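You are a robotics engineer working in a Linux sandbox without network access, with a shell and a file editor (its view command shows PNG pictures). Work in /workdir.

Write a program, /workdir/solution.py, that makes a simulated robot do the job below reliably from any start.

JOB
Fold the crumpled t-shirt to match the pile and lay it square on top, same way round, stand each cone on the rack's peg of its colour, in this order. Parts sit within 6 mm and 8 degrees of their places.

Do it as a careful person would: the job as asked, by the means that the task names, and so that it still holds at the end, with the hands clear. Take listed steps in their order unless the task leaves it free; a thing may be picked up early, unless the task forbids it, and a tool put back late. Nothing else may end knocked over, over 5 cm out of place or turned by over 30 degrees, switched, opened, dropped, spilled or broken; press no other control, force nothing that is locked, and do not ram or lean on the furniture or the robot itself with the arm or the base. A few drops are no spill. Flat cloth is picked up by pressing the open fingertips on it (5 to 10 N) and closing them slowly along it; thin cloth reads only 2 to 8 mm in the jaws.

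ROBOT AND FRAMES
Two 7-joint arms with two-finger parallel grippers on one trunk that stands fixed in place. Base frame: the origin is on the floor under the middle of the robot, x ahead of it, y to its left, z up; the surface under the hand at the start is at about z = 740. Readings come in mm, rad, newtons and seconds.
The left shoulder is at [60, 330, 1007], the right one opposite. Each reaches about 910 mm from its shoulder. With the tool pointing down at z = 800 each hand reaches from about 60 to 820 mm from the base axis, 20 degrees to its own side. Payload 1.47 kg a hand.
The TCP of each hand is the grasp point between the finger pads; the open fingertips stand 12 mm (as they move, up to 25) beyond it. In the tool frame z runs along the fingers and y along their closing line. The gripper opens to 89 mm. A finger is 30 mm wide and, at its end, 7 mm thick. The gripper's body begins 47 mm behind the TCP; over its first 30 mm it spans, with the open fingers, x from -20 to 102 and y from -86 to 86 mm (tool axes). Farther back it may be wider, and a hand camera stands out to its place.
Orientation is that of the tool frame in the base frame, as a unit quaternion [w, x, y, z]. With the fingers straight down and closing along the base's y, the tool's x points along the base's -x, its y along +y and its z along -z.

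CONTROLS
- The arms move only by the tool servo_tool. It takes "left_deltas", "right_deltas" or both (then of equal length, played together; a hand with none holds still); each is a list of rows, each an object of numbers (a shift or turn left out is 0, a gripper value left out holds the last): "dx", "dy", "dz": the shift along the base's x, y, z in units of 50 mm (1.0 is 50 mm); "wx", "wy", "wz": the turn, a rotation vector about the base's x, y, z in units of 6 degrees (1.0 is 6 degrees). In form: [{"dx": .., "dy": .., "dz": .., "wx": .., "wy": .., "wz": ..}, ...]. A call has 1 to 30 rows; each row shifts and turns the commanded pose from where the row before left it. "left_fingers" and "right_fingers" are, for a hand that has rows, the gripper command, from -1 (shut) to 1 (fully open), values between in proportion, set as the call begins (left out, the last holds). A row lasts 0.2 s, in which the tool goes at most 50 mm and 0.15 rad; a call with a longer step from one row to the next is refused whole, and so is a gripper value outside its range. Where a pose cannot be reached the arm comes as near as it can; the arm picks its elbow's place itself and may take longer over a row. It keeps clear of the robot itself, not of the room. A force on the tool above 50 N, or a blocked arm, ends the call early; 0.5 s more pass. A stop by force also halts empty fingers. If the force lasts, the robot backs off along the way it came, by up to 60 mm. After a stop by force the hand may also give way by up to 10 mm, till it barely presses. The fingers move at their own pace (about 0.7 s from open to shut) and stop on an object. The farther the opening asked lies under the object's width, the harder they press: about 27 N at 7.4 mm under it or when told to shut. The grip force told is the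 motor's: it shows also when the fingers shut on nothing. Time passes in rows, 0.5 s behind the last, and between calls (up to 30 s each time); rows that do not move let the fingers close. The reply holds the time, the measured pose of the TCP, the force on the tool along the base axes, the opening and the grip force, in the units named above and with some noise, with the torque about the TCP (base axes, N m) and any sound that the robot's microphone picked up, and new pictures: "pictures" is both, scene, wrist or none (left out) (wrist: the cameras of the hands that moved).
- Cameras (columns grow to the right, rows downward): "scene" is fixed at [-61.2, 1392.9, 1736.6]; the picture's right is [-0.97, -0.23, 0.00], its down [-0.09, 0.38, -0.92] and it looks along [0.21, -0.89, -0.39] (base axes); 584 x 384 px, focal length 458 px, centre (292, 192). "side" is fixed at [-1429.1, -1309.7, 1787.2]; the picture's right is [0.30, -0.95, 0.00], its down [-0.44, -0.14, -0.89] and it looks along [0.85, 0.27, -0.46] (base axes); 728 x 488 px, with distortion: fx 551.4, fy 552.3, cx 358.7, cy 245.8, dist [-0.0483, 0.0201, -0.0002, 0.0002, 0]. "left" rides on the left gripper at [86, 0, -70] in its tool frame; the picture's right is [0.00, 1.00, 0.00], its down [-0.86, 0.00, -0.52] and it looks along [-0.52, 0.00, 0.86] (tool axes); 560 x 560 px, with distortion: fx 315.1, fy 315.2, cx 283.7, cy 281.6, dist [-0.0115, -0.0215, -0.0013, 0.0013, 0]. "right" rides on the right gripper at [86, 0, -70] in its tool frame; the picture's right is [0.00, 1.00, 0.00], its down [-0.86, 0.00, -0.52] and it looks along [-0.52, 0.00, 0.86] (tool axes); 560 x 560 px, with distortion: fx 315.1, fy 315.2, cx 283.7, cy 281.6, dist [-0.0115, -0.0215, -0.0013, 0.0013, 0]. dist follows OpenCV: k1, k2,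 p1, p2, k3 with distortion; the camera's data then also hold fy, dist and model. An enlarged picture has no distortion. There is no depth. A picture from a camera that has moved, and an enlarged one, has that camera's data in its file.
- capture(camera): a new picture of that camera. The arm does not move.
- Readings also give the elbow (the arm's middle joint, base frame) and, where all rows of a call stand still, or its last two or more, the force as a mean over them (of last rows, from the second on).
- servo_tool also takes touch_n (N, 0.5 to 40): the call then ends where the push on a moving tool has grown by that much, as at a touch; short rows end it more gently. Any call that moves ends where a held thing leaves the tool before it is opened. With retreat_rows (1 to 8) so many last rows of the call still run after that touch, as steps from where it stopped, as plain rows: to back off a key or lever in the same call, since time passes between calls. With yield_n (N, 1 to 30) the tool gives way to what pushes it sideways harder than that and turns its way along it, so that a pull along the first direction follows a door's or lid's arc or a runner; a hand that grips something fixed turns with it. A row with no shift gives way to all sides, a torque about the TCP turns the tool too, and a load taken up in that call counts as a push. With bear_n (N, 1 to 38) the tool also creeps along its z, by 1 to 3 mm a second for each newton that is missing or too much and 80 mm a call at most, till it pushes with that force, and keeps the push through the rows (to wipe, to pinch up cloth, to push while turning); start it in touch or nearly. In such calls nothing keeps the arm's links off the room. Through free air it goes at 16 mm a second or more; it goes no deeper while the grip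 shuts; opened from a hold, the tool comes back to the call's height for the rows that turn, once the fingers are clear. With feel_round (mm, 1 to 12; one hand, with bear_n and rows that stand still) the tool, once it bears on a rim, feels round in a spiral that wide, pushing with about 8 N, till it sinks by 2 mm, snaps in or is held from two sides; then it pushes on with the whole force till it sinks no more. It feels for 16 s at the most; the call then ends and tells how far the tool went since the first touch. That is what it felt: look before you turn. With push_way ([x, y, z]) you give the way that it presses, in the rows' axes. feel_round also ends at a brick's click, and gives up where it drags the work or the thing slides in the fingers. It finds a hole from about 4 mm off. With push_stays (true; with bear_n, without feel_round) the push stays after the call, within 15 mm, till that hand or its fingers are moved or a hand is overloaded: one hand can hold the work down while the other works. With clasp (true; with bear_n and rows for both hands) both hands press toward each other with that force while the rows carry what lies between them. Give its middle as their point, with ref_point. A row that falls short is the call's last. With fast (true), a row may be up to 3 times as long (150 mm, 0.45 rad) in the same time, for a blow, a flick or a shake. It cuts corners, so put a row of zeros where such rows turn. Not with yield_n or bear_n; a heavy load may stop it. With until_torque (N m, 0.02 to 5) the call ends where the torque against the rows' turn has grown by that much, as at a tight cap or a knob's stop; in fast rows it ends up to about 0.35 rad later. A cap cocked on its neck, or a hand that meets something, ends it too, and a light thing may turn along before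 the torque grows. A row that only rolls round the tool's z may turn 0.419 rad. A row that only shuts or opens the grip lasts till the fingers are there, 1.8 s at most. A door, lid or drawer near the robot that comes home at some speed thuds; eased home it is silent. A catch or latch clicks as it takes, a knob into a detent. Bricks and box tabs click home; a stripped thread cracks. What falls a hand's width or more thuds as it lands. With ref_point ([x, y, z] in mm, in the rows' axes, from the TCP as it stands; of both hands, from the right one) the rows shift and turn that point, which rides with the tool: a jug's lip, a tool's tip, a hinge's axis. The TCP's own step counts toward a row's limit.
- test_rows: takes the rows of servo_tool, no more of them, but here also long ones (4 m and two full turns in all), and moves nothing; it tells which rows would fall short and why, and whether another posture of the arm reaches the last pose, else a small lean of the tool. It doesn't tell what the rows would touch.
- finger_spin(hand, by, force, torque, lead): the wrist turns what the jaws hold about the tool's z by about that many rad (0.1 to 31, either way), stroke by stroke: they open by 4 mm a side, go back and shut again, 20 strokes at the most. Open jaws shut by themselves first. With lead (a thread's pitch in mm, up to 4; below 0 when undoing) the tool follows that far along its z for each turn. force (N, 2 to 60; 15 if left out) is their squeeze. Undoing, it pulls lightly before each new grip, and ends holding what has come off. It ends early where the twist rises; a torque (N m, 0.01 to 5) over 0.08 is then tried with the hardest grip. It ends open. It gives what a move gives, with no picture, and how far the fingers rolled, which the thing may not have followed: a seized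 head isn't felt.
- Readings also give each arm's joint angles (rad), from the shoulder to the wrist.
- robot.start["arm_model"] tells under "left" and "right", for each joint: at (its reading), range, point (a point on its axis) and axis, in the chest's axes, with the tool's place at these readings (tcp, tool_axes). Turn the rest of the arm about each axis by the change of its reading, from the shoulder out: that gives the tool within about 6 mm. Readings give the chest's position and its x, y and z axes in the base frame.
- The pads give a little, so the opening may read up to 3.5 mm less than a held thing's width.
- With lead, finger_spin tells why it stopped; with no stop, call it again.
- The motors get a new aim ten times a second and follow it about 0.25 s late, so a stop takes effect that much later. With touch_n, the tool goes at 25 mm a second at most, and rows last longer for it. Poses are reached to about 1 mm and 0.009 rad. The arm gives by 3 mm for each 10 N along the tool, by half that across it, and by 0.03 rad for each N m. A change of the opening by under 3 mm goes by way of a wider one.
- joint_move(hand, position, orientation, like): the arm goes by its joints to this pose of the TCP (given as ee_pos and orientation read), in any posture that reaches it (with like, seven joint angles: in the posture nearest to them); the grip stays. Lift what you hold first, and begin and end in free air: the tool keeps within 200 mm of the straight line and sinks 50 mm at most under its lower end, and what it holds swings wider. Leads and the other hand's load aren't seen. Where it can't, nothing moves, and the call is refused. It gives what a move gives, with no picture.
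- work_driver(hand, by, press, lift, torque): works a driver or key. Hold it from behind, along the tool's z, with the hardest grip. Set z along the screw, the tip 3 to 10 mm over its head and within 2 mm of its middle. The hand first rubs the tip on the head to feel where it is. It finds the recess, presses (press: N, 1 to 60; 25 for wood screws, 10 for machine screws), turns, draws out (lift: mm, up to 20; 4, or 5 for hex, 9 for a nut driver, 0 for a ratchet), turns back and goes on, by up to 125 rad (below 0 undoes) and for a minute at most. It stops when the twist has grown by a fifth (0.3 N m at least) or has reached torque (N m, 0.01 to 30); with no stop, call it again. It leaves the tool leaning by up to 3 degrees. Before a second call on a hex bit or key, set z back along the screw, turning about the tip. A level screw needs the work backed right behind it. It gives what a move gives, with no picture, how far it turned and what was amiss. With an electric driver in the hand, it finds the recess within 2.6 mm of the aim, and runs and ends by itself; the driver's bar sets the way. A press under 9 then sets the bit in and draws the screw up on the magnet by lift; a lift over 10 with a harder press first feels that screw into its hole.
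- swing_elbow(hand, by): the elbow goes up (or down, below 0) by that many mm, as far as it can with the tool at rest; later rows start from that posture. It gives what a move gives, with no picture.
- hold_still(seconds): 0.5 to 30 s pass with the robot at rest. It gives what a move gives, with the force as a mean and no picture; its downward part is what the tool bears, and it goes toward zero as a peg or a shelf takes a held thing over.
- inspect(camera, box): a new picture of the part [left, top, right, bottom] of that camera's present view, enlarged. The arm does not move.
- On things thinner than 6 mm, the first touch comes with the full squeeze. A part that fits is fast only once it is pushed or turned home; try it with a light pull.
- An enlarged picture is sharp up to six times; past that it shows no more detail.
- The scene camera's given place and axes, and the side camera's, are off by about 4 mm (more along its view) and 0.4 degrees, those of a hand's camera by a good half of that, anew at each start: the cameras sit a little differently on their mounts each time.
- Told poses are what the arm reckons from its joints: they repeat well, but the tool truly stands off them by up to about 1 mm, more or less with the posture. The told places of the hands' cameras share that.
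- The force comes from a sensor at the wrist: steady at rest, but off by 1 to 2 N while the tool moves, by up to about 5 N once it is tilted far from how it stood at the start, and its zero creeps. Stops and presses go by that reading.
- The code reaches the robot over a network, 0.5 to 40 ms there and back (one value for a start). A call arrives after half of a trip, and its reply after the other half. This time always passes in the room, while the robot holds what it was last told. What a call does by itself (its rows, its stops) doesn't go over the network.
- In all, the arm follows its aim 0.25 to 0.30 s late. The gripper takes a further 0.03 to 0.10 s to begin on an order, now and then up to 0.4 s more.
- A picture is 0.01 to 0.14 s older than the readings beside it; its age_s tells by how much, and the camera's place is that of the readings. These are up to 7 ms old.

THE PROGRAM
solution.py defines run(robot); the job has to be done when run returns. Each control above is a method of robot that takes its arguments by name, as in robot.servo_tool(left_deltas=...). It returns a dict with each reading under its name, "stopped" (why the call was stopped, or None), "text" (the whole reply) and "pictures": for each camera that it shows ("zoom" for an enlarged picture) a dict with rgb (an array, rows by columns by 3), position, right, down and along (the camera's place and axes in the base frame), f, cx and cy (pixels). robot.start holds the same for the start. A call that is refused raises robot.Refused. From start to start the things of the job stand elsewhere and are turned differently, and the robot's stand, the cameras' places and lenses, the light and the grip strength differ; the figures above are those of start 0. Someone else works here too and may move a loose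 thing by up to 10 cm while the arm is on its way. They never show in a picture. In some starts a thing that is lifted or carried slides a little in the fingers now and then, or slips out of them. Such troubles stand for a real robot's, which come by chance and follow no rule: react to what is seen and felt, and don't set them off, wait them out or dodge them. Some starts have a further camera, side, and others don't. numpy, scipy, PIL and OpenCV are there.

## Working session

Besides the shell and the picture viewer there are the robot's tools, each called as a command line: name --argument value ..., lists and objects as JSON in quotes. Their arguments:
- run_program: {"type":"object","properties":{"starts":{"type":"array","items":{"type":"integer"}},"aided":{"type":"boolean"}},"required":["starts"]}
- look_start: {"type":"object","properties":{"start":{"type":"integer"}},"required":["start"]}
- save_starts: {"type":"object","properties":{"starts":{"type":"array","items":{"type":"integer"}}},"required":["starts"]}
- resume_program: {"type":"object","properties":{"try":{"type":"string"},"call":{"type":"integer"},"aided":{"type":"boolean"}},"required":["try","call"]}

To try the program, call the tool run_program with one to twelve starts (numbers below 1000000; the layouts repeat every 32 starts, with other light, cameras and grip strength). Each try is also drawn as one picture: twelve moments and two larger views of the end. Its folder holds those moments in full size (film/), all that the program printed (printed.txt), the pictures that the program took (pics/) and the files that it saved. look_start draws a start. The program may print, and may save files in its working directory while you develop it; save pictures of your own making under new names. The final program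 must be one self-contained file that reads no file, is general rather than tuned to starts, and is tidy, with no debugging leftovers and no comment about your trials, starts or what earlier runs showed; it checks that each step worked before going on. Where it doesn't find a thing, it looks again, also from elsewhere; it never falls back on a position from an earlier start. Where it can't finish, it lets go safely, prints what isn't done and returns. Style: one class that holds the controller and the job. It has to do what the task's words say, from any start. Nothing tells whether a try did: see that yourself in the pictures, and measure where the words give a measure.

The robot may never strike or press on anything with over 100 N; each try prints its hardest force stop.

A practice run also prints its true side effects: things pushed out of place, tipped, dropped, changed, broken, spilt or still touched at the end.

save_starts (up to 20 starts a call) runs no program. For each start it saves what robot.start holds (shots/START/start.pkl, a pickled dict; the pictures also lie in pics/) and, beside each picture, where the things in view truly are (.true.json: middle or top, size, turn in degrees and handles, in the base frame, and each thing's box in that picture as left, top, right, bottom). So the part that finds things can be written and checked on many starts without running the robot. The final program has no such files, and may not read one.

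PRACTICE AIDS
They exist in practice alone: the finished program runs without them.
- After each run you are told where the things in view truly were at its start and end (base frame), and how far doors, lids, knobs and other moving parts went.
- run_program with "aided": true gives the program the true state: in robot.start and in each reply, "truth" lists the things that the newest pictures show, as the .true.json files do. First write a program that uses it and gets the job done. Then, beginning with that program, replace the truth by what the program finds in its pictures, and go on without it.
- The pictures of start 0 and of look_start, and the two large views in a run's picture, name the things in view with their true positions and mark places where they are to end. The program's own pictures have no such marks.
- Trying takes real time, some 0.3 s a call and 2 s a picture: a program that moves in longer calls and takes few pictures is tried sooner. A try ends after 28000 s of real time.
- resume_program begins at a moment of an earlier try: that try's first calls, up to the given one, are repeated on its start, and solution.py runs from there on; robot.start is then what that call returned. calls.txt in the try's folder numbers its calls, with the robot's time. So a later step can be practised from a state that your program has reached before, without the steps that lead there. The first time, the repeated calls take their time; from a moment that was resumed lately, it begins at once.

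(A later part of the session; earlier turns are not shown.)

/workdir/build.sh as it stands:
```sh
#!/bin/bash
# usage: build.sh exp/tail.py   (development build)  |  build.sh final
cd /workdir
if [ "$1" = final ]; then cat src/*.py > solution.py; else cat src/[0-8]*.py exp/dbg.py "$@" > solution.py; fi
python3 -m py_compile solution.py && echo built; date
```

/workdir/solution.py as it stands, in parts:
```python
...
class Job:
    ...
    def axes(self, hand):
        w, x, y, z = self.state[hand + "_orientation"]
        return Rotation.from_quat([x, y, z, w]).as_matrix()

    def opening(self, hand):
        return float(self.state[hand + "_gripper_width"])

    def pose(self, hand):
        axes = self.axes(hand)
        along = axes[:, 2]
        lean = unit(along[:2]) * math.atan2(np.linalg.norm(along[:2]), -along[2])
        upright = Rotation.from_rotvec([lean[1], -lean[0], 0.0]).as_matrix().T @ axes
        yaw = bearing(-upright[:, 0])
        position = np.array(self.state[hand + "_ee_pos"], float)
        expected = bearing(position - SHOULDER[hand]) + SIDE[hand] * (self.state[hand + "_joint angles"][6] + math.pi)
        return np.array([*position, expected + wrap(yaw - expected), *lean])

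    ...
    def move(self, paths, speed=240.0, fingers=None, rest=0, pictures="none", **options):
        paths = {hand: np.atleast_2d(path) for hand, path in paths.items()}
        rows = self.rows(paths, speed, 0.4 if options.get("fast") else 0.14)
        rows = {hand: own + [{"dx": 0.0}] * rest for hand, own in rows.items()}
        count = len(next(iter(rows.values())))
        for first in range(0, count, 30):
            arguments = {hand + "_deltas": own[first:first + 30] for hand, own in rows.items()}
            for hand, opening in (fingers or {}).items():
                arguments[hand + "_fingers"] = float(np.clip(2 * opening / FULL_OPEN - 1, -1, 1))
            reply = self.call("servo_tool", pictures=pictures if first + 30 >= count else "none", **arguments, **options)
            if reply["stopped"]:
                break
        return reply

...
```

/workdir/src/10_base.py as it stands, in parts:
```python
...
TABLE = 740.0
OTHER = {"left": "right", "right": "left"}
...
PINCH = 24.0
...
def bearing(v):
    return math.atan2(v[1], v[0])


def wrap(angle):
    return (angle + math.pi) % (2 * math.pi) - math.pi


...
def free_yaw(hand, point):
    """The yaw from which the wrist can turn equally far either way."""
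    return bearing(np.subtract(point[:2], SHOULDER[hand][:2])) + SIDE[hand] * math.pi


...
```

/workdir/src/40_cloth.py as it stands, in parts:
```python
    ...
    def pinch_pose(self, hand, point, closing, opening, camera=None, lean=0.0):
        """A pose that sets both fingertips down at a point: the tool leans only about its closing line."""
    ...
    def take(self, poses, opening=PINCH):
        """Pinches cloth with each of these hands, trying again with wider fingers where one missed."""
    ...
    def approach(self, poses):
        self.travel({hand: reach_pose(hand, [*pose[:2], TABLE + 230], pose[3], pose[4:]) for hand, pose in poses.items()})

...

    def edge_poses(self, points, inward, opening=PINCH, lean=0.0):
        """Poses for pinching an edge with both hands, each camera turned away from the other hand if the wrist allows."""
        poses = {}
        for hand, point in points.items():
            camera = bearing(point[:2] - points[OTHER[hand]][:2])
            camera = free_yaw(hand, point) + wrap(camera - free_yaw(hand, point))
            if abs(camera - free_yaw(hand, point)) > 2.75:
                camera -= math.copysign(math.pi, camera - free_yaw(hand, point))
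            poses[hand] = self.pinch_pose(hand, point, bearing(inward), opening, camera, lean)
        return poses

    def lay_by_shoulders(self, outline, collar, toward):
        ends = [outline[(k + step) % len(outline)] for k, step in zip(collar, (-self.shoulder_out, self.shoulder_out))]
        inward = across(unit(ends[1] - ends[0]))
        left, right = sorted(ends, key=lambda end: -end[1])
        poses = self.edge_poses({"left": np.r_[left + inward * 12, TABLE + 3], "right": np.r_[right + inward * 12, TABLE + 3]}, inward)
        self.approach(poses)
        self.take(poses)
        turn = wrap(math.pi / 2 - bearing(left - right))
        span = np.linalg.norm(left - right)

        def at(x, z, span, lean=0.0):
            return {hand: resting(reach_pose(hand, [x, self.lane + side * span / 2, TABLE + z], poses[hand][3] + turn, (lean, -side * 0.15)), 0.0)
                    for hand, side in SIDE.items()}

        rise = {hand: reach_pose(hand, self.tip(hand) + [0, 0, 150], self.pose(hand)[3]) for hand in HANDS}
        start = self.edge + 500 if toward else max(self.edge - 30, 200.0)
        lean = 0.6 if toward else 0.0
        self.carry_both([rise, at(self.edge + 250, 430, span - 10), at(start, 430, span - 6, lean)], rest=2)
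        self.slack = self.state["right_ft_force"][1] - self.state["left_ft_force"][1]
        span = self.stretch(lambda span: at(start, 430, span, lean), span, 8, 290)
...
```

```bash
cd /workdir; cat > dev/mock.py <<'E'
"""kinematic mock: python3 dev/mock.py RUN n1 n2 ... (captures of the hands return these recorded pictures in turn)"""
import sys,os,pickle,json,glob,math,numpy as np,cv2
from scipy.spatial.transform import Rotation as Rot
run=os.path.abspath(sys.argv[1]); seq=sys.argv[2:]
def load(name):
    path=f'{run}/pics/{name}'; d=json.load(open(path+'.json')); d['rgb']=cv2.imread(path+'.png')[...,::-1].copy()
    for k in ('position','right','down','along'): d[k]=np.array(d[k],float)
    return d
class Robot:
    class Refused(Exception): pass
    def __init__(s):
        n=int(run.split('start')[-1])%32
        s.start=pickle.load(open(f'/workdir/shots/{n}/start.pkl','rb'))
        s.start['truth']=sum([json.load(open(f))['things'] for f in glob.glob(f'/workdir/shots/{n}/pics/*.true.json')],[])
        s.st={k:v for k,v in s.start.items()}; s.yaw={'left':math.pi,'right':-math.pi}; s.t=0
    def reply(s,pics={}):
        r=dict(s.st); r.update(stopped=None,text='',pictures=pics,time=s.t); return r
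    def servo_tool(s,pictures='none',fast=False,**a):
        for h,side in (('left',1),('right',-1)):
            rows=a.get(h+'_deltas')
            if not rows: continue
            assert len(rows)<=30
            p=np.array(s.st[h+'_ee_pos'],float); w,x,y,z=s.st[h+'_orientation']; R=Rot.from_quat([x,y,z,w])
            for r in rows:
                d=np.array([r.get(k,0) for k in('dx','dy','dz')])*50; v=np.radians(np.array([r.get(k,0) for k in('wx','wy','wz')])*6)
                assert np.linalg.norm(d)<=50.01*(3 if fast else 1) and np.linalg.norm(v)<=0.1501*(3 if fast else 1),r
                p+=d; R=Rot.from_rotvec(v)*R; s.yaw[h]+=v[2]
            s.t+=0.2*len(rows)
            x,y,z,w=R.as_quat(); s.st[h+'_ee_pos']=p.tolist(); s.st[h+'_orientation']=[w,x,y,z]
            az=math.atan2(p[1]-side*330,p[0]-60); s.st[h+'_joint angles']=[0,0,0,0,0,0,side*(s.yaw[h]-az)-math.pi]
            if abs(s.st[h+'_joint angles'][6])>3.1: print('YAW LIMIT',h,p,s.yaw[h])
            if h+'_fingers' in a: s.st[h+'_gripper_width']=max(2.5,(a[h+'_fingers']+1)*44.5)
        pics={}
        if pictures=='wrist': pics={h:load('001_'+h) for h in('left','right')}
        return s.reply(pics)
    def capture(s,camera):
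        if camera in('scene','side'): return s.reply({camera:load('000_scene')})
        n=seq.pop(0) if len(seq)>1 else seq[0]
        return s.reply({camera:load(n if '_' in n else n+'_left')})
    def joint_move(s,hand,position,orientation,like=None):
        s.st[hand+'_ee_pos']=position; s.st[hand+'_orientation']=orientation; return s.reply()
    def __getattr__(s,n): return lambda **a: s.reply()
os.makedirs('/tmp/mock',exist_ok=True); os.chdir('/tmp/mock')
g={}; exec(compile(open('/workdir/solution.py').read(),'/workdir/solution.py','exec'),g)
if os.environ.get('PRE'): exec(os.environ['PRE'],g)
g['run'](Robot())
E
python3 dev/mock.py runs/011_start11 003 006 018 035 054 054 075 098 111 125 127 && tail -32 /tmp/mock/log.txt | cut -c1-150
PRE="STARTS={k:(v if k!=9 else [350,471]) for k,v in STARTS.items() if k!=11}" python3 dev/mock.py runs/011_start11 003 006 018 054 054 075 098 111 125 127 && sed -n 18,200p /tmp/mock/log.txt | cut -c1-130 | grep -v "se[12] "
```

```text
YAW LIMIT left [742.50971329 461.53971275 994.08418715] 7.515074938142381
YAW LIMIT left [745.36129108 462.08929573 767.91812087] 7.51507493814238
YAW LIMIT left [745.36129108 462.08929573 767.91812087] 7.51507493814238
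YAW LIMIT left [745.36129108 462.08929573 767.91812087] 7.51507493814238
YAW LIMIT left [ 474.9         181.07184661 1190.        ] 6.208639109638888
YAW LIMIT right [391.44698861  18.85177309 994.25863987] -5.828180649370261
YAW LIMIT right [391.44698861  18.85177309 767.91812087] -5.82818064937026
YAW LIMIT right [391.44698861  18.85177309 767.91812087] -5.82818064937026
YAW LIMIT right [391.44698861  18.85177309 767.91812087] -5.82818064937026
YAW LIMIT left [ 389.9         121.07184661 1190.        ] 6.232475620762294
YAW LIMIT left [348.08192091 239.95205166 994.25863987] 7.928770741445489
YAW LIMIT right [387.94882321 -31.02857156 994.25863987] -7.661296721769399
YAW LIMIT left [348.08192091 239.95205166 767.91812087] 7.92877074144549
YAW LIMIT right [387.94882321 -31.02857156 767.91812087] -7.661296721769398
YAW LIMIT left [348.08192091 239.95205166 767.91812087] 7.92877074144549
YAW LIMIT right [387.94882321 -31.02857156 767.91812087] -7.661296721769398
YAW LIMIT left [348.08192091 239.95205166 767.91812087] 7.92877074144549
YAW LIMIT right [387.94882321 -31.02857156 767.91812087] -7.661296721769398
YAW LIMIT left [ 200.          254.44244466 1220.33544871] 7.782933499236704
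YAW LIMIT right [ 200.          -12.29875144 1220.33544871] -7.807133963978183
YAW LIMIT left [ 200.          261.44244466 1220.33544871] 7.782933499236704
YAW LIMIT right [ 200.          -19.29875144 1220.33544871] -7.807133963978182
YAW LIMIT left [ 200.          265.44244466 1220.33544871] 7.782933499236704
YAW LIMIT right [ 200.          -23.29875144 1220.33544871] -7.807133963978182
YAW LIMIT left [ 200.          269.44244466 1220.33544871] 7.782933499236704
YAW LIMIT right [ 200.          -27.29875144 1220.33544871] -7.807133963978182
YAW LIMIT left [670.         269.44244466 770.33544871] 7.782933499236704
YAW LIMIT right [670.         -27.29875144 770.33544871] -7.807133963978182
YAW LIMIT left [670.         269.44244466 770.33544871] 7.782933499236704
YAW LIMIT right [670.         -27.29875144 770.33544871] -7.807133963978182
YAW LIMIT left [698.6        269.44244466 940.33544871] 7.782933499236704
YAW LIMIT right [697.25133774 -27.93964722 940.22607114] -7.809837633873782
YAW LIMIT left [ 389.9         121.07184661 1190.        ] 6.246589376567095
YAW LIMIT left [384.04404537 300.75871881 994.25863987] 6.242525877426531
YAW LIMIT right [377.28046684 -83.56752003 994.25863987] -6.246170243766688
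YAW LIMIT left [384.04404537 300.75871881 767.91812087] 6.242525877426531
YAW LIMIT right [377.28046684 -83.56752003 767.91812087] -6.246170243766687
YAW LIMIT left [384.04404537 300.75871881 767.91812087] 6.242525877426531
YAW LIMIT right [377.28046684 -83.56752003 767.91812087] -6.246170243766687
YAW LIMIT left [384.04404537 300.75871881 767.91812087] 6.242525877426531
YAW LIMIT right [377.28046684 -83.56752003 767.91812087] -6.246170243766687
YAW LIMIT left [384.04404537 300.75871881 778.25863987] 6.242525877426531
YAW LIMIT right [377.28046684 -83.56752003 778.25863987] -6.246170243766686
YAW LIMIT left [387.05434003 324.13436195 778.25863987] 6.242525877426531
YAW LIMIT right [382.73072591 -97.02682071 778.25863987] -6.246170243766685
YAW LIMIT right [ 385.45585545 -103.75647104  778.25863987] -6.246170243766685
YAW LIMIT right [ 388.18098499 -110.48612138  778.25863987] -6.246170243766685
YAW LIMIT right [ 388.18098499 -110.48612138  768.25863987] -6.246170243766684
YAW LIMIT right [ 388.18098499 -110.48612138  768.25863987] -6.246170243766684
YAW LIMIT right [ 388.18098499 -110.48612138  938.25863987] -6.246170243766684
YAW LIMIT left [ 389.9         121.07184661 1190.        ] 6.246589376567095
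YAW LIMIT left [384.04062254 300.75968138 994.25863987] 6.242054979555873
YAW LIMIT left [384.04062254 300.75968138 767.91812087] 6.242054979555873
YAW LIMIT left [384.04062254 300.75968138 767.91812087] 6.242054979555873
YAW LIMIT left [384.04062254 300.75968138 767.91812087] 6.242054979555873
YAW LIMIT left [374.69396012 120.92052024 775.29077866] 6.242054979555873
YAW LIMIT left [374.69396012 120.92052024 775.29077866] 6.242054979555873
YAW LIMIT left [374.58662786  97.5207664  945.29077866] 6.242054979555873
YAW LIMIT right [377.28402154 -83.56743977 994.25863987] -6.246644324635304
YAW LIMIT right [377.28402154 -83.56743977 767.91812087] -6.246644324635303
YAW LIMIT right [377.28402154 -83.56743977 767.91812087] -6.246644324635303
YAW LIMIT right [377.28402154 -83.56743977 767.91812087] -6.246644324635303
YAW LIMIT right [367.7782236  136.19999073 779.29077866] -6.246644324635303
YAW LIMIT right [367.7782236  136.19999073 779.29077866] -6.246644324635303
YAW LIMIT right [367.88555586 159.59974457 949.29077866] -6.246644324635303
YAW LIMIT left [ 389.9         121.07184661 1190.        ] 6.237971636819258
YAW LIMIT left [681.27577245 189.6864037  991.28895932] 7.787966338262913
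YAW LIMIT left [681.32911847 201.31649284 770.62081481] 7.787966338262913
YAW LIMIT left [681.32911847 201.31649284 770.62081481] 7.787966338262913
YAW LIMIT left [681.32911847 201.31649284 770.62081481] 7.787966338262913
YAW LIMIT left [666.55113986 120.78699159 775.46327886] 7.779192312588036
YAW LIMIT left [666.55113986 120.78699159 775.46327886] 7.779192312588036
YAW LIMIT left [663.81955441  98.22844927 945.85789581] 7.74099766536306
YAW LIMIT right [671.017163    69.29846082 990.85541111] -6.898246886436261
YAW LIMIT right [681.79490881  63.18506317 770.62081481] -6.919071068284871
YAW LIMIT right [681.79490881  63.18506317 770.62081481] -6.919071068284871
YAW LIMIT right [681.79490881  63.18506317 770.62081481] -6.919071068284871
YAW LIMIT right [655.97347621 106.32356621 775.91363276] -6.911971796858059
YAW LIMIT right [655.97347621 106.32356621 775.91363276] -6.911971796858059
YAW LIMIT right [653.95093735 127.97582083 945.24059897] -6.878573601786857
YAW LIMIT left [ 389.9         121.07184661 1190.        ] 6.251388632763713
YAW LIMIT left [691.36141827 183.02822999 772.87361035] -1.343206328640545
YAW LIMIT left [691.36141827 183.02822999 772.87361035] -1.343206328640545
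YAW LIMIT left [691.36141827 183.02822999 772.87361035] -1.343206328640545
YAW LIMIT left [280.37730796 183.84780976 786.71290782] -1.37589309786419
YAW LIMIT left [280.37730796 183.84780976 786.71290782] -1.37589309786419
YAW LIMIT left [256.97755412 183.95514202 956.71290782] -1.3759162539298286
YAW LIMIT left [454.86249987 111.46733094 994.25863987] -1.3682032842961107
YAW LIMIT left [454.86249987 111.46733094 778.30678732] -1.3682032842961098
YAW LIMIT left [454.86249987 111.46733094 778.30678732] -1.3682032842961098
YAW LIMIT left [454.86249987 111.46733094 778.30678732] -1.3682032842961098
YAW LIMIT left [ 484.4918602   465.1568345  1063.83144975] -1.3811900869560667
YAW LIMIT left [252.95480815 469.22620857 842.25863987] -1.381190086956067
YAW LIMIT left [252.95480815 469.22620857 842.25863987] -1.381190086956067
YAW LIMIT left [252.95480815 469.22620857 842.25863987] -1.381190086956067
YAW LIMIT left [252.95480815 469.22620857 842.25863987] -1.381190086956067
YAW LIMIT left [ 252.95480815  469.22620857 1012.25863987] -1.381190086956067
YAW LIMIT left [ 283.22665405  467.56933594 1190.        ] 0.18833150283083505
YAW LIMIT left [347.22665405 217.01766369 881.84362197] -1.252362035078214
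#91 se7 t133 | R 654,128,945 y-219 l33,-16 w16.0 F0,0,0 J0.0,0.0,0.0  ['']
#92 se10 t135 | R 300,-620,1100 y-214 l-0,0 w16.0 F0,0,0 J0.0,0.0,0.0  ['']
#93 se6 t138 | L 390,121,1190 y180 l15,0 w89.0 F0,0,0 J0.0,0.0,0.0 | R 300,-620,1100 y-214 l-0,0 w16.0 F0,0,0 J0.0,0.0,0.0  ['']
#94 ca0 t138  ['']
== f_sides {'centre': [663.0, 536.0, 772.0], 'lies_open': 0.2, 'top_z': 851.0}
#95 se9 t141 | L 691,177,994 y450 l2,14 w89.0 F0,0,0 J0.0,0.0,0.0 | R 679,54,993 y-90 l7,16 w16.0 F0,0,0 J0.0,0.0,0.0  ['']
#96 se30 t153 | L 691,181,942 y215 l1,14 w30.0 F0,0,0 J0.0,0.0,0.0 | R 680,57,942 y-90 l4,14 w30.0 F0,0,0 J0.0,0.0,0.0  ['']
#97 se20 t161 | L 691,183,773 y90 l0,14 w30.0 F0,0,0 J0.0,0.0,0.0 | R 682,60,773 y-90 l0,11 w30.0 F0,0,0 J0.0,0.0,0.0  ['']
#98 se2 t162 | L 691,183,773 y90 l0,14 w30.0 F0,0,0 J0.0,0.0,0.0 | R 682,60,773 y-90 l0,11 w30.0 F0,0,0 J0.0,0.0,0.0  ['']
#99 se1 t163 | L 691,183,773 y90 l0,14 w2.5 F0,0,0 J0.0,0.0,0.0 | R 682,60,773 y-90 l0,11 w2.5 F0,0,0 J0.0,0.0,0.0  ['']
#100 se18 t170 | L 280,184,787 y90 l3,-7 w2.5 F0,0,0 J0.0,0.0,0.0 | R 284,51,788 y-90 l14,14 w2.5 F0,0,0 J0.0,0.0,0.0  ['']
#101 se1 t170 | L 280,184,787 y90 l3,-7 w16.0 F0,0,0 J0.0,0.0,0.0 | R 284,51,788 y-90 l14,14 w16.0 F0,0,0 J0.0,0.0,0.0  ['']
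#102 se7 t173 | L 257,184,957 y90 l3,-7 w16.0 F0,0,0 J0.0,0.0,0.0 | R 260,51,958 y-90 l14,14 w16.0 F0,0,0 J0.0,0.0,0.0  ['']
#103 se8 t175 | R 300,-620,1100 y-214 l-0,-0 w16.0 F0,0,0 J0.0,0.0,0.0  ['']
#104 se5 t177 | L 340,119,1190 y180 l15,0 w89.0 F0,0,0 J0.0,0.0,0.0 | R 300,-620,1100 y-214 l-0,-0 w16.0 F0,0,0 J0.0,0.0,0.0  ['']
#105 ca0 t177  ['']
== g_pack {'centre': [663.0, 536.0, 772.0], 'lies_open': 0.2, 'top_z': 851.0}
#106 se5 t178 | L 455,111,994 y90 l-0,0 w89.0 F0,0,0 J0.0,0.0,0.0  ['']
#107 se6 t179 | L 455,111,778 y90 l-0,0 w52.0 F0,0,0 J0.0,0.0,0.0  ['']
#108 se2 t179 | L 455,111,778 y90 l-0,0 w52.0 F0,0,0 J0.0,0.0,0.0  ['']
#109 se1 t179 | L 455,111,778 y90 l-0,0 w2.5 F0,0,0 J0.0,0.0,0.0  ['']
#110 se27 t185 | L 484,465,1064 y89 l0,0 w2.5 F0,0,0 J0.0,0.0,0.0  ['']
#111 se14 t188 | L 253,469,842 y89 l0,0 w2.5 F0,0,0 J0.0,0.0,0.0  ['']
#112 se2 t188 | L 253,469,842 y89 l0,0 w2.5 F0,0,0 J0.0,0.0,0.0  ['']
#113 se1 t188 | L 253,469,842 y89 l0,0 w52.0 F0,0,0 J0.0,0.0,0.0  ['']
#114 se1 t188 | L 253,469,842 y89 l0,0 w52.0 F0,0,0 J0.0,0.0,0.0  ['']
#115 se7 t190 | L 253,469,1012 y89 l0,0 w52.0 F0,0,0 J0.0,0.0,0.0  ['']
#116 se5 t191 | L 283,468,1190 y180 l15,-0 w89.0 F0,0,0 J0.0,0.0,0.0  ['']
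#117 ca0 t191  ['']
== h_pile {'centre': [663.0, 536.0, 772.0], 'lies_open': 0.2, 'top_z': 851.0}
#118 se6 t192 | L 347,217,882 y90 l0,26 w89.0 F0,0,0 J0.0,0.0,0.0  ['']
#119 ca0 t192  ['']
YAW LIMIT left [742.50971329 461.53971275 994.08418715] 7.515074938142381
YAW LIMIT left [745.36129108 462.08929573 767.91812087] 7.51507493814238
YAW LIMIT left [745.36129108 462.08929573 767.91812087] 7.51507493814238
YAW LIMIT left [745.36129108 462.08929573 767.91812087] 7.51507493814238
YAW LIMIT left [ 474.9         181.07184661 1190.        ] 6.208639109638888
YAW LIMIT right [391.44698861  18.85177309 994.25863987] -5.828180649370261
YAW LIMIT right [391.44698861  18.85177309 767.91812087] -5.82818064937026
YAW LIMIT right [391.44698861  18.85177309 767.91812087] -5.82818064937026
YAW LIMIT right [391.44698861  18.85177309 767.91812087] -5.82818064937026
YAW LIMIT left [ 389.9         121.07184661 1190.        ] 6.223531111850463
YAW LIMIT left [384.0416518  300.75939184 994.25863987] 6.219140065904165
YAW LIMIT left [384.0416518  300.75939184 767.91812087] 6.219140065904165
YAW LIMIT left [384.0416518  300.75939184 767.91812087] 6.219140065904165
YAW LIMIT left [384.0416518  300.75939184 767.91812087] 6.219140065904165
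YAW LIMIT left [384.0416518  300.75939184 778.25863987] 6.219140065904165
YAW LIMIT left [ 389.9         121.07184661 1190.        ] 6.223531111850463
YAW LIMIT left [384.04500098 300.75845023 994.25863987] 6.219596209874401
YAW LIMIT left [384.04500098 300.75845023 767.91812087] 6.219596209874401
YAW LIMIT left [384.04500098 300.75845023 767.91812087] 6.219596209874401
YAW LIMIT left [384.04500098 300.75845023 767.91812087] 6.219596209874401
YAW LIMIT left [374.78970088 120.58583059 775.29077866] 6.219596209874401
YAW LIMIT left [374.78970088 120.58583059 775.29077866] 6.219596209874401
YAW LIMIT left [374.69655899  97.18601596 945.29077866] 6.219596209874401
YAW LIMIT left [ 389.9         121.07184661 1190.        ] 6.214922317394486
YAW LIMIT left [680.60729973 189.80708046 991.34792214] 7.763880632927384
YAW LIMIT left [681.33752917 201.30554093 770.62081481] 7.771080553171899
YAW LIMIT left [681.33752917 201.30554093 770.62081481] 7.771080553171899
YAW LIMIT left [681.33752917 201.30554093 770.62081481] 7.771080553171899
YAW LIMIT left [666.51136438 120.79411026 775.4633678 ] 7.762308227689923
YAW LIMIT left [666.51136438 120.79411026 775.4633678 ] 7.762308227689923
YAW LIMIT left [663.79396724  98.23527933 945.85911495] 7.724121600927292
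YAW LIMIT left [ 389.9         121.07184661 1190.        ] 6.233931024686311
YAW LIMIT left [289.64934173 196.6488355  772.87361035] -1.3600954127154963
YAW LIMIT left [289.64934173 196.6488355  772.87361035] -1.3600954127154963
YAW LIMIT left [289.64934173 196.6488355  772.87361035] -1.3600954127154963
YAW LIMIT left [691.25681435 197.15584375 787.47334501] -1.360095412715496
YAW LIMIT left [691.25681435 197.15584375 787.47334501] -1.360095412715496
YAW LIMIT left [714.65662897 197.06270187 957.47334501] -1.360095412715496
YAW LIMIT left [292.08334651 120.26068025 994.25863987] -1.3429620165374534
YAW LIMIT left [292.08334651 120.26068025 779.44155686] -1.3429620165374532
YAW LIMIT left [292.08334651 120.26068025 779.44155686] -1.3429620165374532
YAW LIMIT left [292.08334651 120.26068025 779.44155686] -1.3429620165374532
YAW LIMIT left [ 475.61558709  465.31283923 1046.07616189] -1.3565552510190515
YAW LIMIT left [261.83108126 469.07020384 842.25863987] -1.356555251019051
YAW LIMIT left [261.83108126 469.07020384 842.25863987] -1.356555251019051
YAW LIMIT left [261.83108126 469.07020384 842.25863987] -1.356555251019051
YAW LIMIT left [261.83108126 469.07020384 842.25863987] -1.356555251019051
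YAW LIMIT left [ 246.2334901   469.34433894 1012.25863987] -1.356555251019051
YAW LIMIT left [ 283.22665405  467.56933594 1190.        ] 0.21296633876784965
YAW LIMIT left [347.22665405 217.01766369 881.84362197] -1.2277271991412002
#15 se8 t18 | L 611,115,994 y24 l0,0 w89.0 F0,0,0 J0.0,0.0,0.0 | R 391,19,994 y-156 l-0,-0 w88.7 F0,0,0 J0.0,0.0,0.0  ['']
#16 se6 t21 | L 611,115,768 y24 l0,0 w24.0 F0,0,0 J0.0,0.0,0.0 | R 391,19,768 y-156 l-0,-0 w24.0 F0,0,0 J0.0,0.0,0.0  ['']
#19 se21 t30 | L 685,241,1194 y90 l34,-9 w2.5 F0,0,0 J0.0,0.0,0.0 | R 685,1,1194 y-450 l34,9 w2.5 F0,0,0 J0.0,0.0,0.0  ['']
#20 se30 t42 | L 685,246,1194 y90 l34,-9 w2.5 F0,0,0 J0.0,0.0,0.0 | R 685,-4,1194 y-210 l34,9 w2.5 F0,0,0 J0.0,0.0,0.0  ['']
#21 se17 t49 | L 685,248,1194 y90 l34,-9 w2.5 F0,0,0 J0.0,0.0,0.0 | R 685,-6,1194 y-90 l34,9 w2.5 F0,0,0 J0.0,0.0,0.0  ['']
#22 se3 t50 | L 685,252,1194 y90 l34,-9 w2.5 F0,0,0 J0.0,0.0,0.0 | R 685,-10,1194 y-90 l34,9 w2.5 F0,0,0 J0.0,0.0,0.0  ['']
#23 se3 t51 | L 685,256,1194 y90 l34,-9 w2.5 F0,0,0 J0.0,0.0,0.0 | R 685,-14,1194 y-90 l34,9 w2.5 F0,0,0 J0.0,0.0,0.0  ['']
#24 se3 t53 | L 685,260,1194 y90 l34,-9 w2.5 F0,0,0 J0.0,0.0,0.0 | R 685,-18,1194 y-90 l34,9 w2.5 F0,0,0 J0.0,0.0,0.0  ['']
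#25 se3 t54 | L 685,264,1194 y90 l34,-9 w2.5 F0,0,0 J0.0,0.0,0.0 | R 685,-22,1194 y-90 l34,9 w2.5 F0,0,0 J0.0,0.0,0.0  ['']
#26 se3 t55 | L 685,268,1194 y90 l34,-9 w2.5 F0,0,0 J0.0,0.0,0.0 | R 685,-26,1194 y-90 l34,9 w2.5 F0,0,0 J0.0,0.0,0.0  ['']
#27 se3 t56 | L 685,272,1194 y90 l34,-9 w2.5 F0,0,0 J0.0,0.0,0.0 | R 685,-30,1194 y-90 l34,9 w2.5 F0,0,0 J0.0,0.0,0.0  ['']
#28 ca0 t56  ['']
#29 se16 t63 | L 257,271,771 y90 l-8,-6 w2.5 F0,0,0 J0.0,0.0,0.0 | R 254,-30,771 y-90 l-0,9 w2.5 F0,0,0 J0.0,0.0,0.0  ['']
#31 se7 t66 | L 234,271,941 y90 l-8,-6 w16.0 F0,0,0 J0.0,0.0,0.0 | R 230,-30,941 y-90 l-0,9 w16.0 F0,0,0 J0.0,0.0,0.0  ['']
#32 se7 t69 | L 390,121,1190 y180 l15,0 w89.0 F0,0,0 J0.0,0.0,0.0 | R 300,-620,1100 y-214 l-0,0 w16.0 F0,0,0 J0.0,0.0,0.0  ['']
#33 ca0 t69  ['']
== c_lay1 {'centre': [663.0, 536.0, 772.0], 'lies_open': 0.2, 'top_z': 851.0}
== d_lay2 {'centre': [663.0, 536.0, 772.0], 'lies_open': 0.2, 'top_z': 851.0}
#34 se7 t71 | L 384,301,994 y180 l-0,0 w89.0 F0,0,0 J0.0,0.0,0.0 | R 377,-84,994 y-180 l-0,0 w16.0 F0,0,0 J0.0,0.0,0.0  ['']
#35 se6 t74 | L 384,301,768 y180 l-0,0 w24.0 F0,0,0 J0.0,0.0,0.0 | R 377,-84,768 y-180 l-0,0 w24.0 F0,0,0 J0.0,0.0,0.0  ['']
#38 se3 t76 | L 384,301,778 y180 l-0,0 w2.5 F0,0,0 J0.0,0.0,0.0 | R 377,-84,778 y-180 l-0,0 w2.5 F0,0,0 J0.0,0.0,0.0  ['']
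#39 se3 t77 | L 387,324,778 y180 l-0,0 w2.5 F0,0,0 J0.0,0.0,0.0 | R 383,-97,778 y-180 l-0,0 w2.5 F0,0,0 J0.0,0.0,0.0  ['']
#40 se3 t79 | L 389,336,778 y180 l-0,0 w2.5 F0,0,0 J0.0,0.0,0.0 | R 386,-104,778 y-180 l-0,0 w2.5 F0,0,0 J0.0,0.0,0.0  ['']
#41 se3 t80 | L 390,348,778 y180 l-0,0 w2.5 F0,0,0 J0.0,0.0,0.0 | R 388,-110,778 y-180 l-0,0 w2.5 F0,0,0 J0.0,0.0,0.0  ['']
#44 se7 t83 | L 390,348,938 y180 l-0,0 w24.0 F0,0,0 J0.0,0.0,0.0 | R 388,-110,938 y-180 l-0,0 w24.0 F0,0,0 J0.0,0.0,0.0  ['']
#45 se7 t86 | L 390,121,1190 y180 l15,-0 w89.0 F0,0,0 J0.0,0.0,0.0 | R 300,-620,1100 y-214 l-0,0 w24.0 F0,0,0 J0.0,0.0,0.0  ['']
#46 ca0 t86  ['']
== d_spread {'centre': [663.0, 536.0, 772.0], 'lies_open': 0.2, 'top_z': 851.0}
frame (array([262.14063427, 118.86160362]), array([ 0.99999208, -0.00398042]))
#47 se3 t87 | L 384,301,994 y180 l-0,0 w89.0 F0,0,0 J0.0,0.0,0.0  ['']
#48 se6 t88 | L 384,301,768 y180 l-0,0 w24.0 F0,0,0 J0.0,0.0,0.0  ['']
#51 se8 t90 | L 375,121,775 y180 l0,23 w2.5 F0,0,0 J0.0,0.0,0.0  ['']
#53 se7 t92 | L 375,97,945 y180 l0,23 w16.0 F0,0,0 J0.0,0.0,0.0  ['']
#54 se7 t95 | L 300,620,1100 y214 l-0,0 w16.0 F0,0,0 J0.0,0.0,0.0 | R 377,-84,994 y-180 l-0,0 w24.0 F0,0,0 J0.0,0.0,0.0  ['']
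#55 se6 t96 | R 377,-84,768 y-180 l-0,0 w24.0 F0,0,0 J0.0,0.0,0.0  ['']
#58 se12 t99 | R 368,136,779 y-180 l-0,-23 w2.5 F0,0,0 J0.0,0.0,0.0  ['']
#60 se7 t100 | R 368,159,949 y-180 l-0,-23 w16.0 F0,0,0 J0.0,0.0,0.0  ['']
#61 se9 t102 | R 300,-620,1100 y-214 l-0,-0 w16.0 F0,0,0 J0.0,0.0,0.0  ['']
#62 se6 t105 | L 390,121,1190 y180 l15,0 w89.0 F0,0,0 J0.0,0.0,0.0 | R 300,-620,1100 y-214 l-0,-0 w16.0 F0,0,0 J0.0,0.0,0.0  ['']
#63 ca0 t105  ['']
== e_half {'centre': [663.0, 536.0, 772.0], 'lies_open': 0.2, 'top_z': 851.0}
#64 se6 t106 | L 681,190,991 y270 l2,28 w89.0 F0,0,0 J0.0,0.0,0.0  ['']
#65 se6 t107 | L 681,201,771 y270 l0,29 w24.0 F0,0,0 J0.0,0.0,0.0  ['']
#68 se7 t109 | L 667,121,775 y270 l2,40 w2.5 F0,0,0 J0.0,0.0,0.0  ['']
#70 se7 t111 | L 664,98,946 y270 l8,37 w16.0 F0,0,0 J0.0,0.0,0.0  ['']
#71 se8 t112 | L 300,620,1100 y214 l-0,0 w16.0 F0,0,0 J0.0,0.0,0.0  ['']
#72 se9 t116 | L 300,620,1100 y214 l-0,0 w16.0 F0,0,0 J0.0,0.0,0.0 | R 671,69,991 y-219 l27,-15 w16.0 F0,0,0 J0.0,0.0,0.0  ['']
#73 se6 t117 | R 682,63,771 y-219 l22,-18 w24.0 F0,0,0 J0.0,0.0,0.0  ['']
#76 se7 t119 | R 656,106,776 y-219 l28,-20 w2.5 F0,0,0 J0.0,0.0,0.0  ['']
#78 se7 t121 | R 654,128,945 y-219 l33,-16 w16.0 F0,0,0 J0.0,0.0,0.0  ['']
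#79 se10 t123 | R 300,-620,1100 y-214 l0,0 w16.0 F0,0,0 J0.0,0.0,0.0  ['']
#80 se6 t125 | L 390,121,1190 y180 l15,0 w89.0 F0,0,0 J0.0,0.0,0.0 | R 300,-620,1100 y-214 l0,0 w16.0 F0,0,0 J0.0,0.0,0.0  ['']
#81 ca0 t125  ['']
== f_sides {'centre': [663.0, 536.0, 772.0], 'lies_open': 0.2, 'top_z': 851.0}
#82 se8 t128 | L 290,191,994 y450 l0,14 w89.0 F0,0,0 J0.0,0.0,0.0 | R 304,47,994 y-90 l-0,-14 w16.0 F0,0,0 J0.0,0.0,0.0  ['']
#83 se30 t140 | L 290,195,940 y210 l0,14 w30.0 F0,0,0 J0.0,0.0,0.0 | R 304,43,940 y-90 l-0,-14 w30.0 F0,0,0 J0.0,0.0,0.0  ['']
#84 se19 t148 | L 290,197,773 y90 l0,14 w30.0 F0,0,0 J0.0,0.0,0.0 | R 304,41,773 y-90 l-0,-14 w30.0 F0,0,0 J0.0,0.0,0.0  ['']
#87 se16 t155 | L 691,197,787 y90 l-0,-14 w2.5 F0,0,0 J0.0,0.0,0.0 | R 676,37,787 y-90 l0,14 w2.5 F0,0,0 J0.0,0.0,0.0  ['']
#89 se7 t159 | L 715,197,957 y90 l-0,-14 w16.0 F0,0,0 J0.0,0.0,0.0 | R 697,36,957 y-90 l5,17 w16.0 F0,0,0 J0.0,0.0,0.0  ['']
#90 se9 t160 | R 300,-620,1100 y-214 l-0,-0 w16.0 F0,0,0 J0.0,0.0,0.0  ['']
#91 se5 t162 | L 572,117,1190 y180 l15,-0 w89.0 F0,0,0 J0.0,0.0,0.0 | R 300,-620,1100 y-214 l-0,-0 w16.0 F0,0,0 J0.0,0.0,0.0  ['']
#92 ca0 t162  ['']
#93 se3 t163 | L 302,117,1190 y180 l15,0 w89.0 F0,0,0 J0.0,0.0,0.0  ['']
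#94 ca0 t163  ['']
== g_pack {'centre': [663.0, 536.0, 772.0], 'lies_open': 0.2, 'top_z': 851.0}
#95 se5 t164 | L 292,120,994 y90 l0,0 w89.0 F0,0,0 J0.0,0.0,0.0  ['']
#96 se6 t165 | L 292,120,779 y90 l0,0 w44.0 F0,0,0 J0.0,0.0,0.0  ['']
#99 se26 t171 | L 476,465,1046 y89 l0,0 w2.5 F0,0,0 J0.0,0.0,0.0  ['']
#100 se12 t173 | L 262,469,842 y89 l0,0 w2.5 F0,0,0 J0.0,0.0,0.0  ['']
#104 se7 t176 | L 246,469,1012 y89 l0,0 w44.0 F0,0,0 J0.0,0.0,0.0  ['']
#105 se5 t177 | L 283,468,1190 y180 l15,-0 w89.0 F0,0,0 J0.0,0.0,0.0  ['']
#106 ca0 t177  ['']
== h_pile {'centre': [663.0, 536.0, 772.0], 'lies_open': 0.2, 'top_z': 851.0}
#107 se6 t178 | L 347,217,882 y90 l0,26 w89.0 F0,0,0 J0.0,0.0,0.0  ['']
#108 ca0 t178  ['']
```

```bash
cd /workdir; sed -i 's/camera = bearing(point\[:2\] - points\[OTHER\[hand\]\]\[:2\])/camera = bearing(points[OTHER[hand]][:2] - point[:2])/' src/40_cloth.py
sed -i "s/s.yaw={'left':math.pi,'right':-math.pi}/s.yaw={h:sd*(s.st[h+'_joint angles'][6]+math.pi)+math.atan2(s.st[h+'_ee_pos'][1]-sd*330,s.st[h+'_ee_pos'][0]-60) for h,sd in(('left',1),('right',-1))}; s.yaw={h:round(v\/2\/math.pi)*2*math.pi for h,v in s.yaw.items()}/" dev/mock.py
./build.sh exp/common.py exp/e8.py
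python3 dev/mock.py runs/011_start11 003 006 018 035 054 054 075 098 111 125 127 | head -5;  grep -E "^#(1[5-9]|2[0-6]|9[0-9]) " /tmp/mock/log.txt | cut -c1-110 | sed 's/F0,0,0 J0.0,0.0,0.0//g' | grep -v "se[123] "
```

```text
built
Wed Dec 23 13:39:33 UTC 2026
YAW LIMIT right [2.00000000e+02 7.98176142e-01 1.19577950e+03] 1.6093401301504977
YAW LIMIT right [ 200.           -6.20182386 1195.77949908] 1.6093401301504977
YAW LIMIT right [ 200.          -10.20182386 1195.77949908] 1.6093401301504981
YAW LIMIT right [ 200.          -14.20182386 1195.77949908] 1.6093401301504977
YAW LIMIT right [ 200.          -18.20182386 1195.77949908] 1.6093401301504975
#15 se11 t19 | L 611,115,994 y204 l-0,-0 w89.0  | R 391,19,994 y24 l0,0 w88.7 F0,0,0 J0.0,0
#16 se6 t22 | L 611,115,768 y204 l-0,-0 w24.0  | R 391,19,768 y24 l0,0 w24.0 F0,0,0 J0.0,0.
#19 se22 t32 | L 200,241,1196 y270 l-0,-9 w2.5  | R 200,1,1196 y90 l0,9 w2.5 F0,0,0 J0.0,0.
#91 se7 t137 | R 654,128,945 y-219 l33,-16 w16.0   ['']
#92 se10 t139 | R 300,-620,1100 y-214 l-0,-0 w16.0   ['']
#93 se6 t141 | L 390,121,1190 y180 l15,0 w89.0  | R 300,-620,1100 y-214 l-0,-0 w16.0 F0,0,0
#94 ca0 t141  ['']
#95 se9 t145 | L 691,181,994 y270 l-0,-14 w89.0  | R 679,52,993 y-270 l6,18 w16.0 F0,0,0 J0
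#96 se6 t147 | L 691,175,773 y270 l-0,-14 w30.0  | R 682,59,773 y-270 l0,14 w30.0 F0,0,0 J0
#99 se18 t156 | L 280,184,787 y270 l3,-7 w2.5  | R 284,51,788 y-270 l14,14 w2.5 F0,0,0 J0.0
```

```bash
cd /workdir; python3 - <<'E'
s=open('src/40_cloth.py').read()
a=s.index('    def edge_poses'); b=s.index('    def lay_by_shoulders')
s=s[:a]+'''    def edge_poses(self, points, inward, opening=PINCH, lean=0.0, turn=0.0):
        """Poses for pinching an edge with both hands, each camera turned away from the other hand if the wrist allows."""
        poses = {}
        for hand, point in points.items():
            free = free_yaw(hand, point)
            camera = free + wrap(bearing(points[OTHER[hand]][:2] - point[:2]) + turn / 2 - free) - turn / 2
            if abs(camera + turn / 2 - free) + abs(turn) / 2 > 2.75:
                camera -= math.copysign(math.pi, camera + turn / 2 - free)
            poses[hand] = self.pinch_pose(hand, point, bearing(inward), opening, camera, lean)
        return poses

'''+s[b:]
s=s.replace('''        poses = self.edge_poses({"left": np.r_[left + inward * 12, TABLE + 3], "right": np.r_[right + inward * 12, TABLE + 3]}, inward)
        self.approach(poses)
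        self.take(poses)
        turn = wrap(math.pi / 2 - bearing(left - right))
''','''        turn = wrap(math.pi / 2 - bearing(left - right))
        poses = self.edge_poses({"left": np.r_[left + inward * 12, TABLE + 3], "right": np.r_[right + inward * 12, TABLE + 3]}, inward, turn=turn)
        self.approach(poses)
        self.take(poses)
''')
open('src/40_cloth.py','w').write(s)
E
./build.sh exp/common.py exp/e8.py
python3 dev/mock.py runs/011_start11 003 006 018 035 054 054 075 098 111 125 127 | head -5;  grep -E "^#(1[5-9]|2[0-6]) " /tmp/mock/log.txt | sed 's/F0,0,0 J0.0,0.0,0.0//g' | grep -v "se[123] "
```

```text
built
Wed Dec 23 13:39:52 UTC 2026
#15 se8 t18 | L 611,115,994 y204 l-0,-0 w89.0  | R 391,19,994 y-156 l-0,-0 w88.7   ['']
#16 se6 t21 | L 611,115,768 y204 l-0,-0 w24.0  | R 391,19,768 y-156 l-0,-0 w24.0   ['']
#19 se22 t31 | L 200,241,1196 y270 l-0,-9 w2.5  | R 200,1,1196 y-90 l0,9 w2.5   ['']
```

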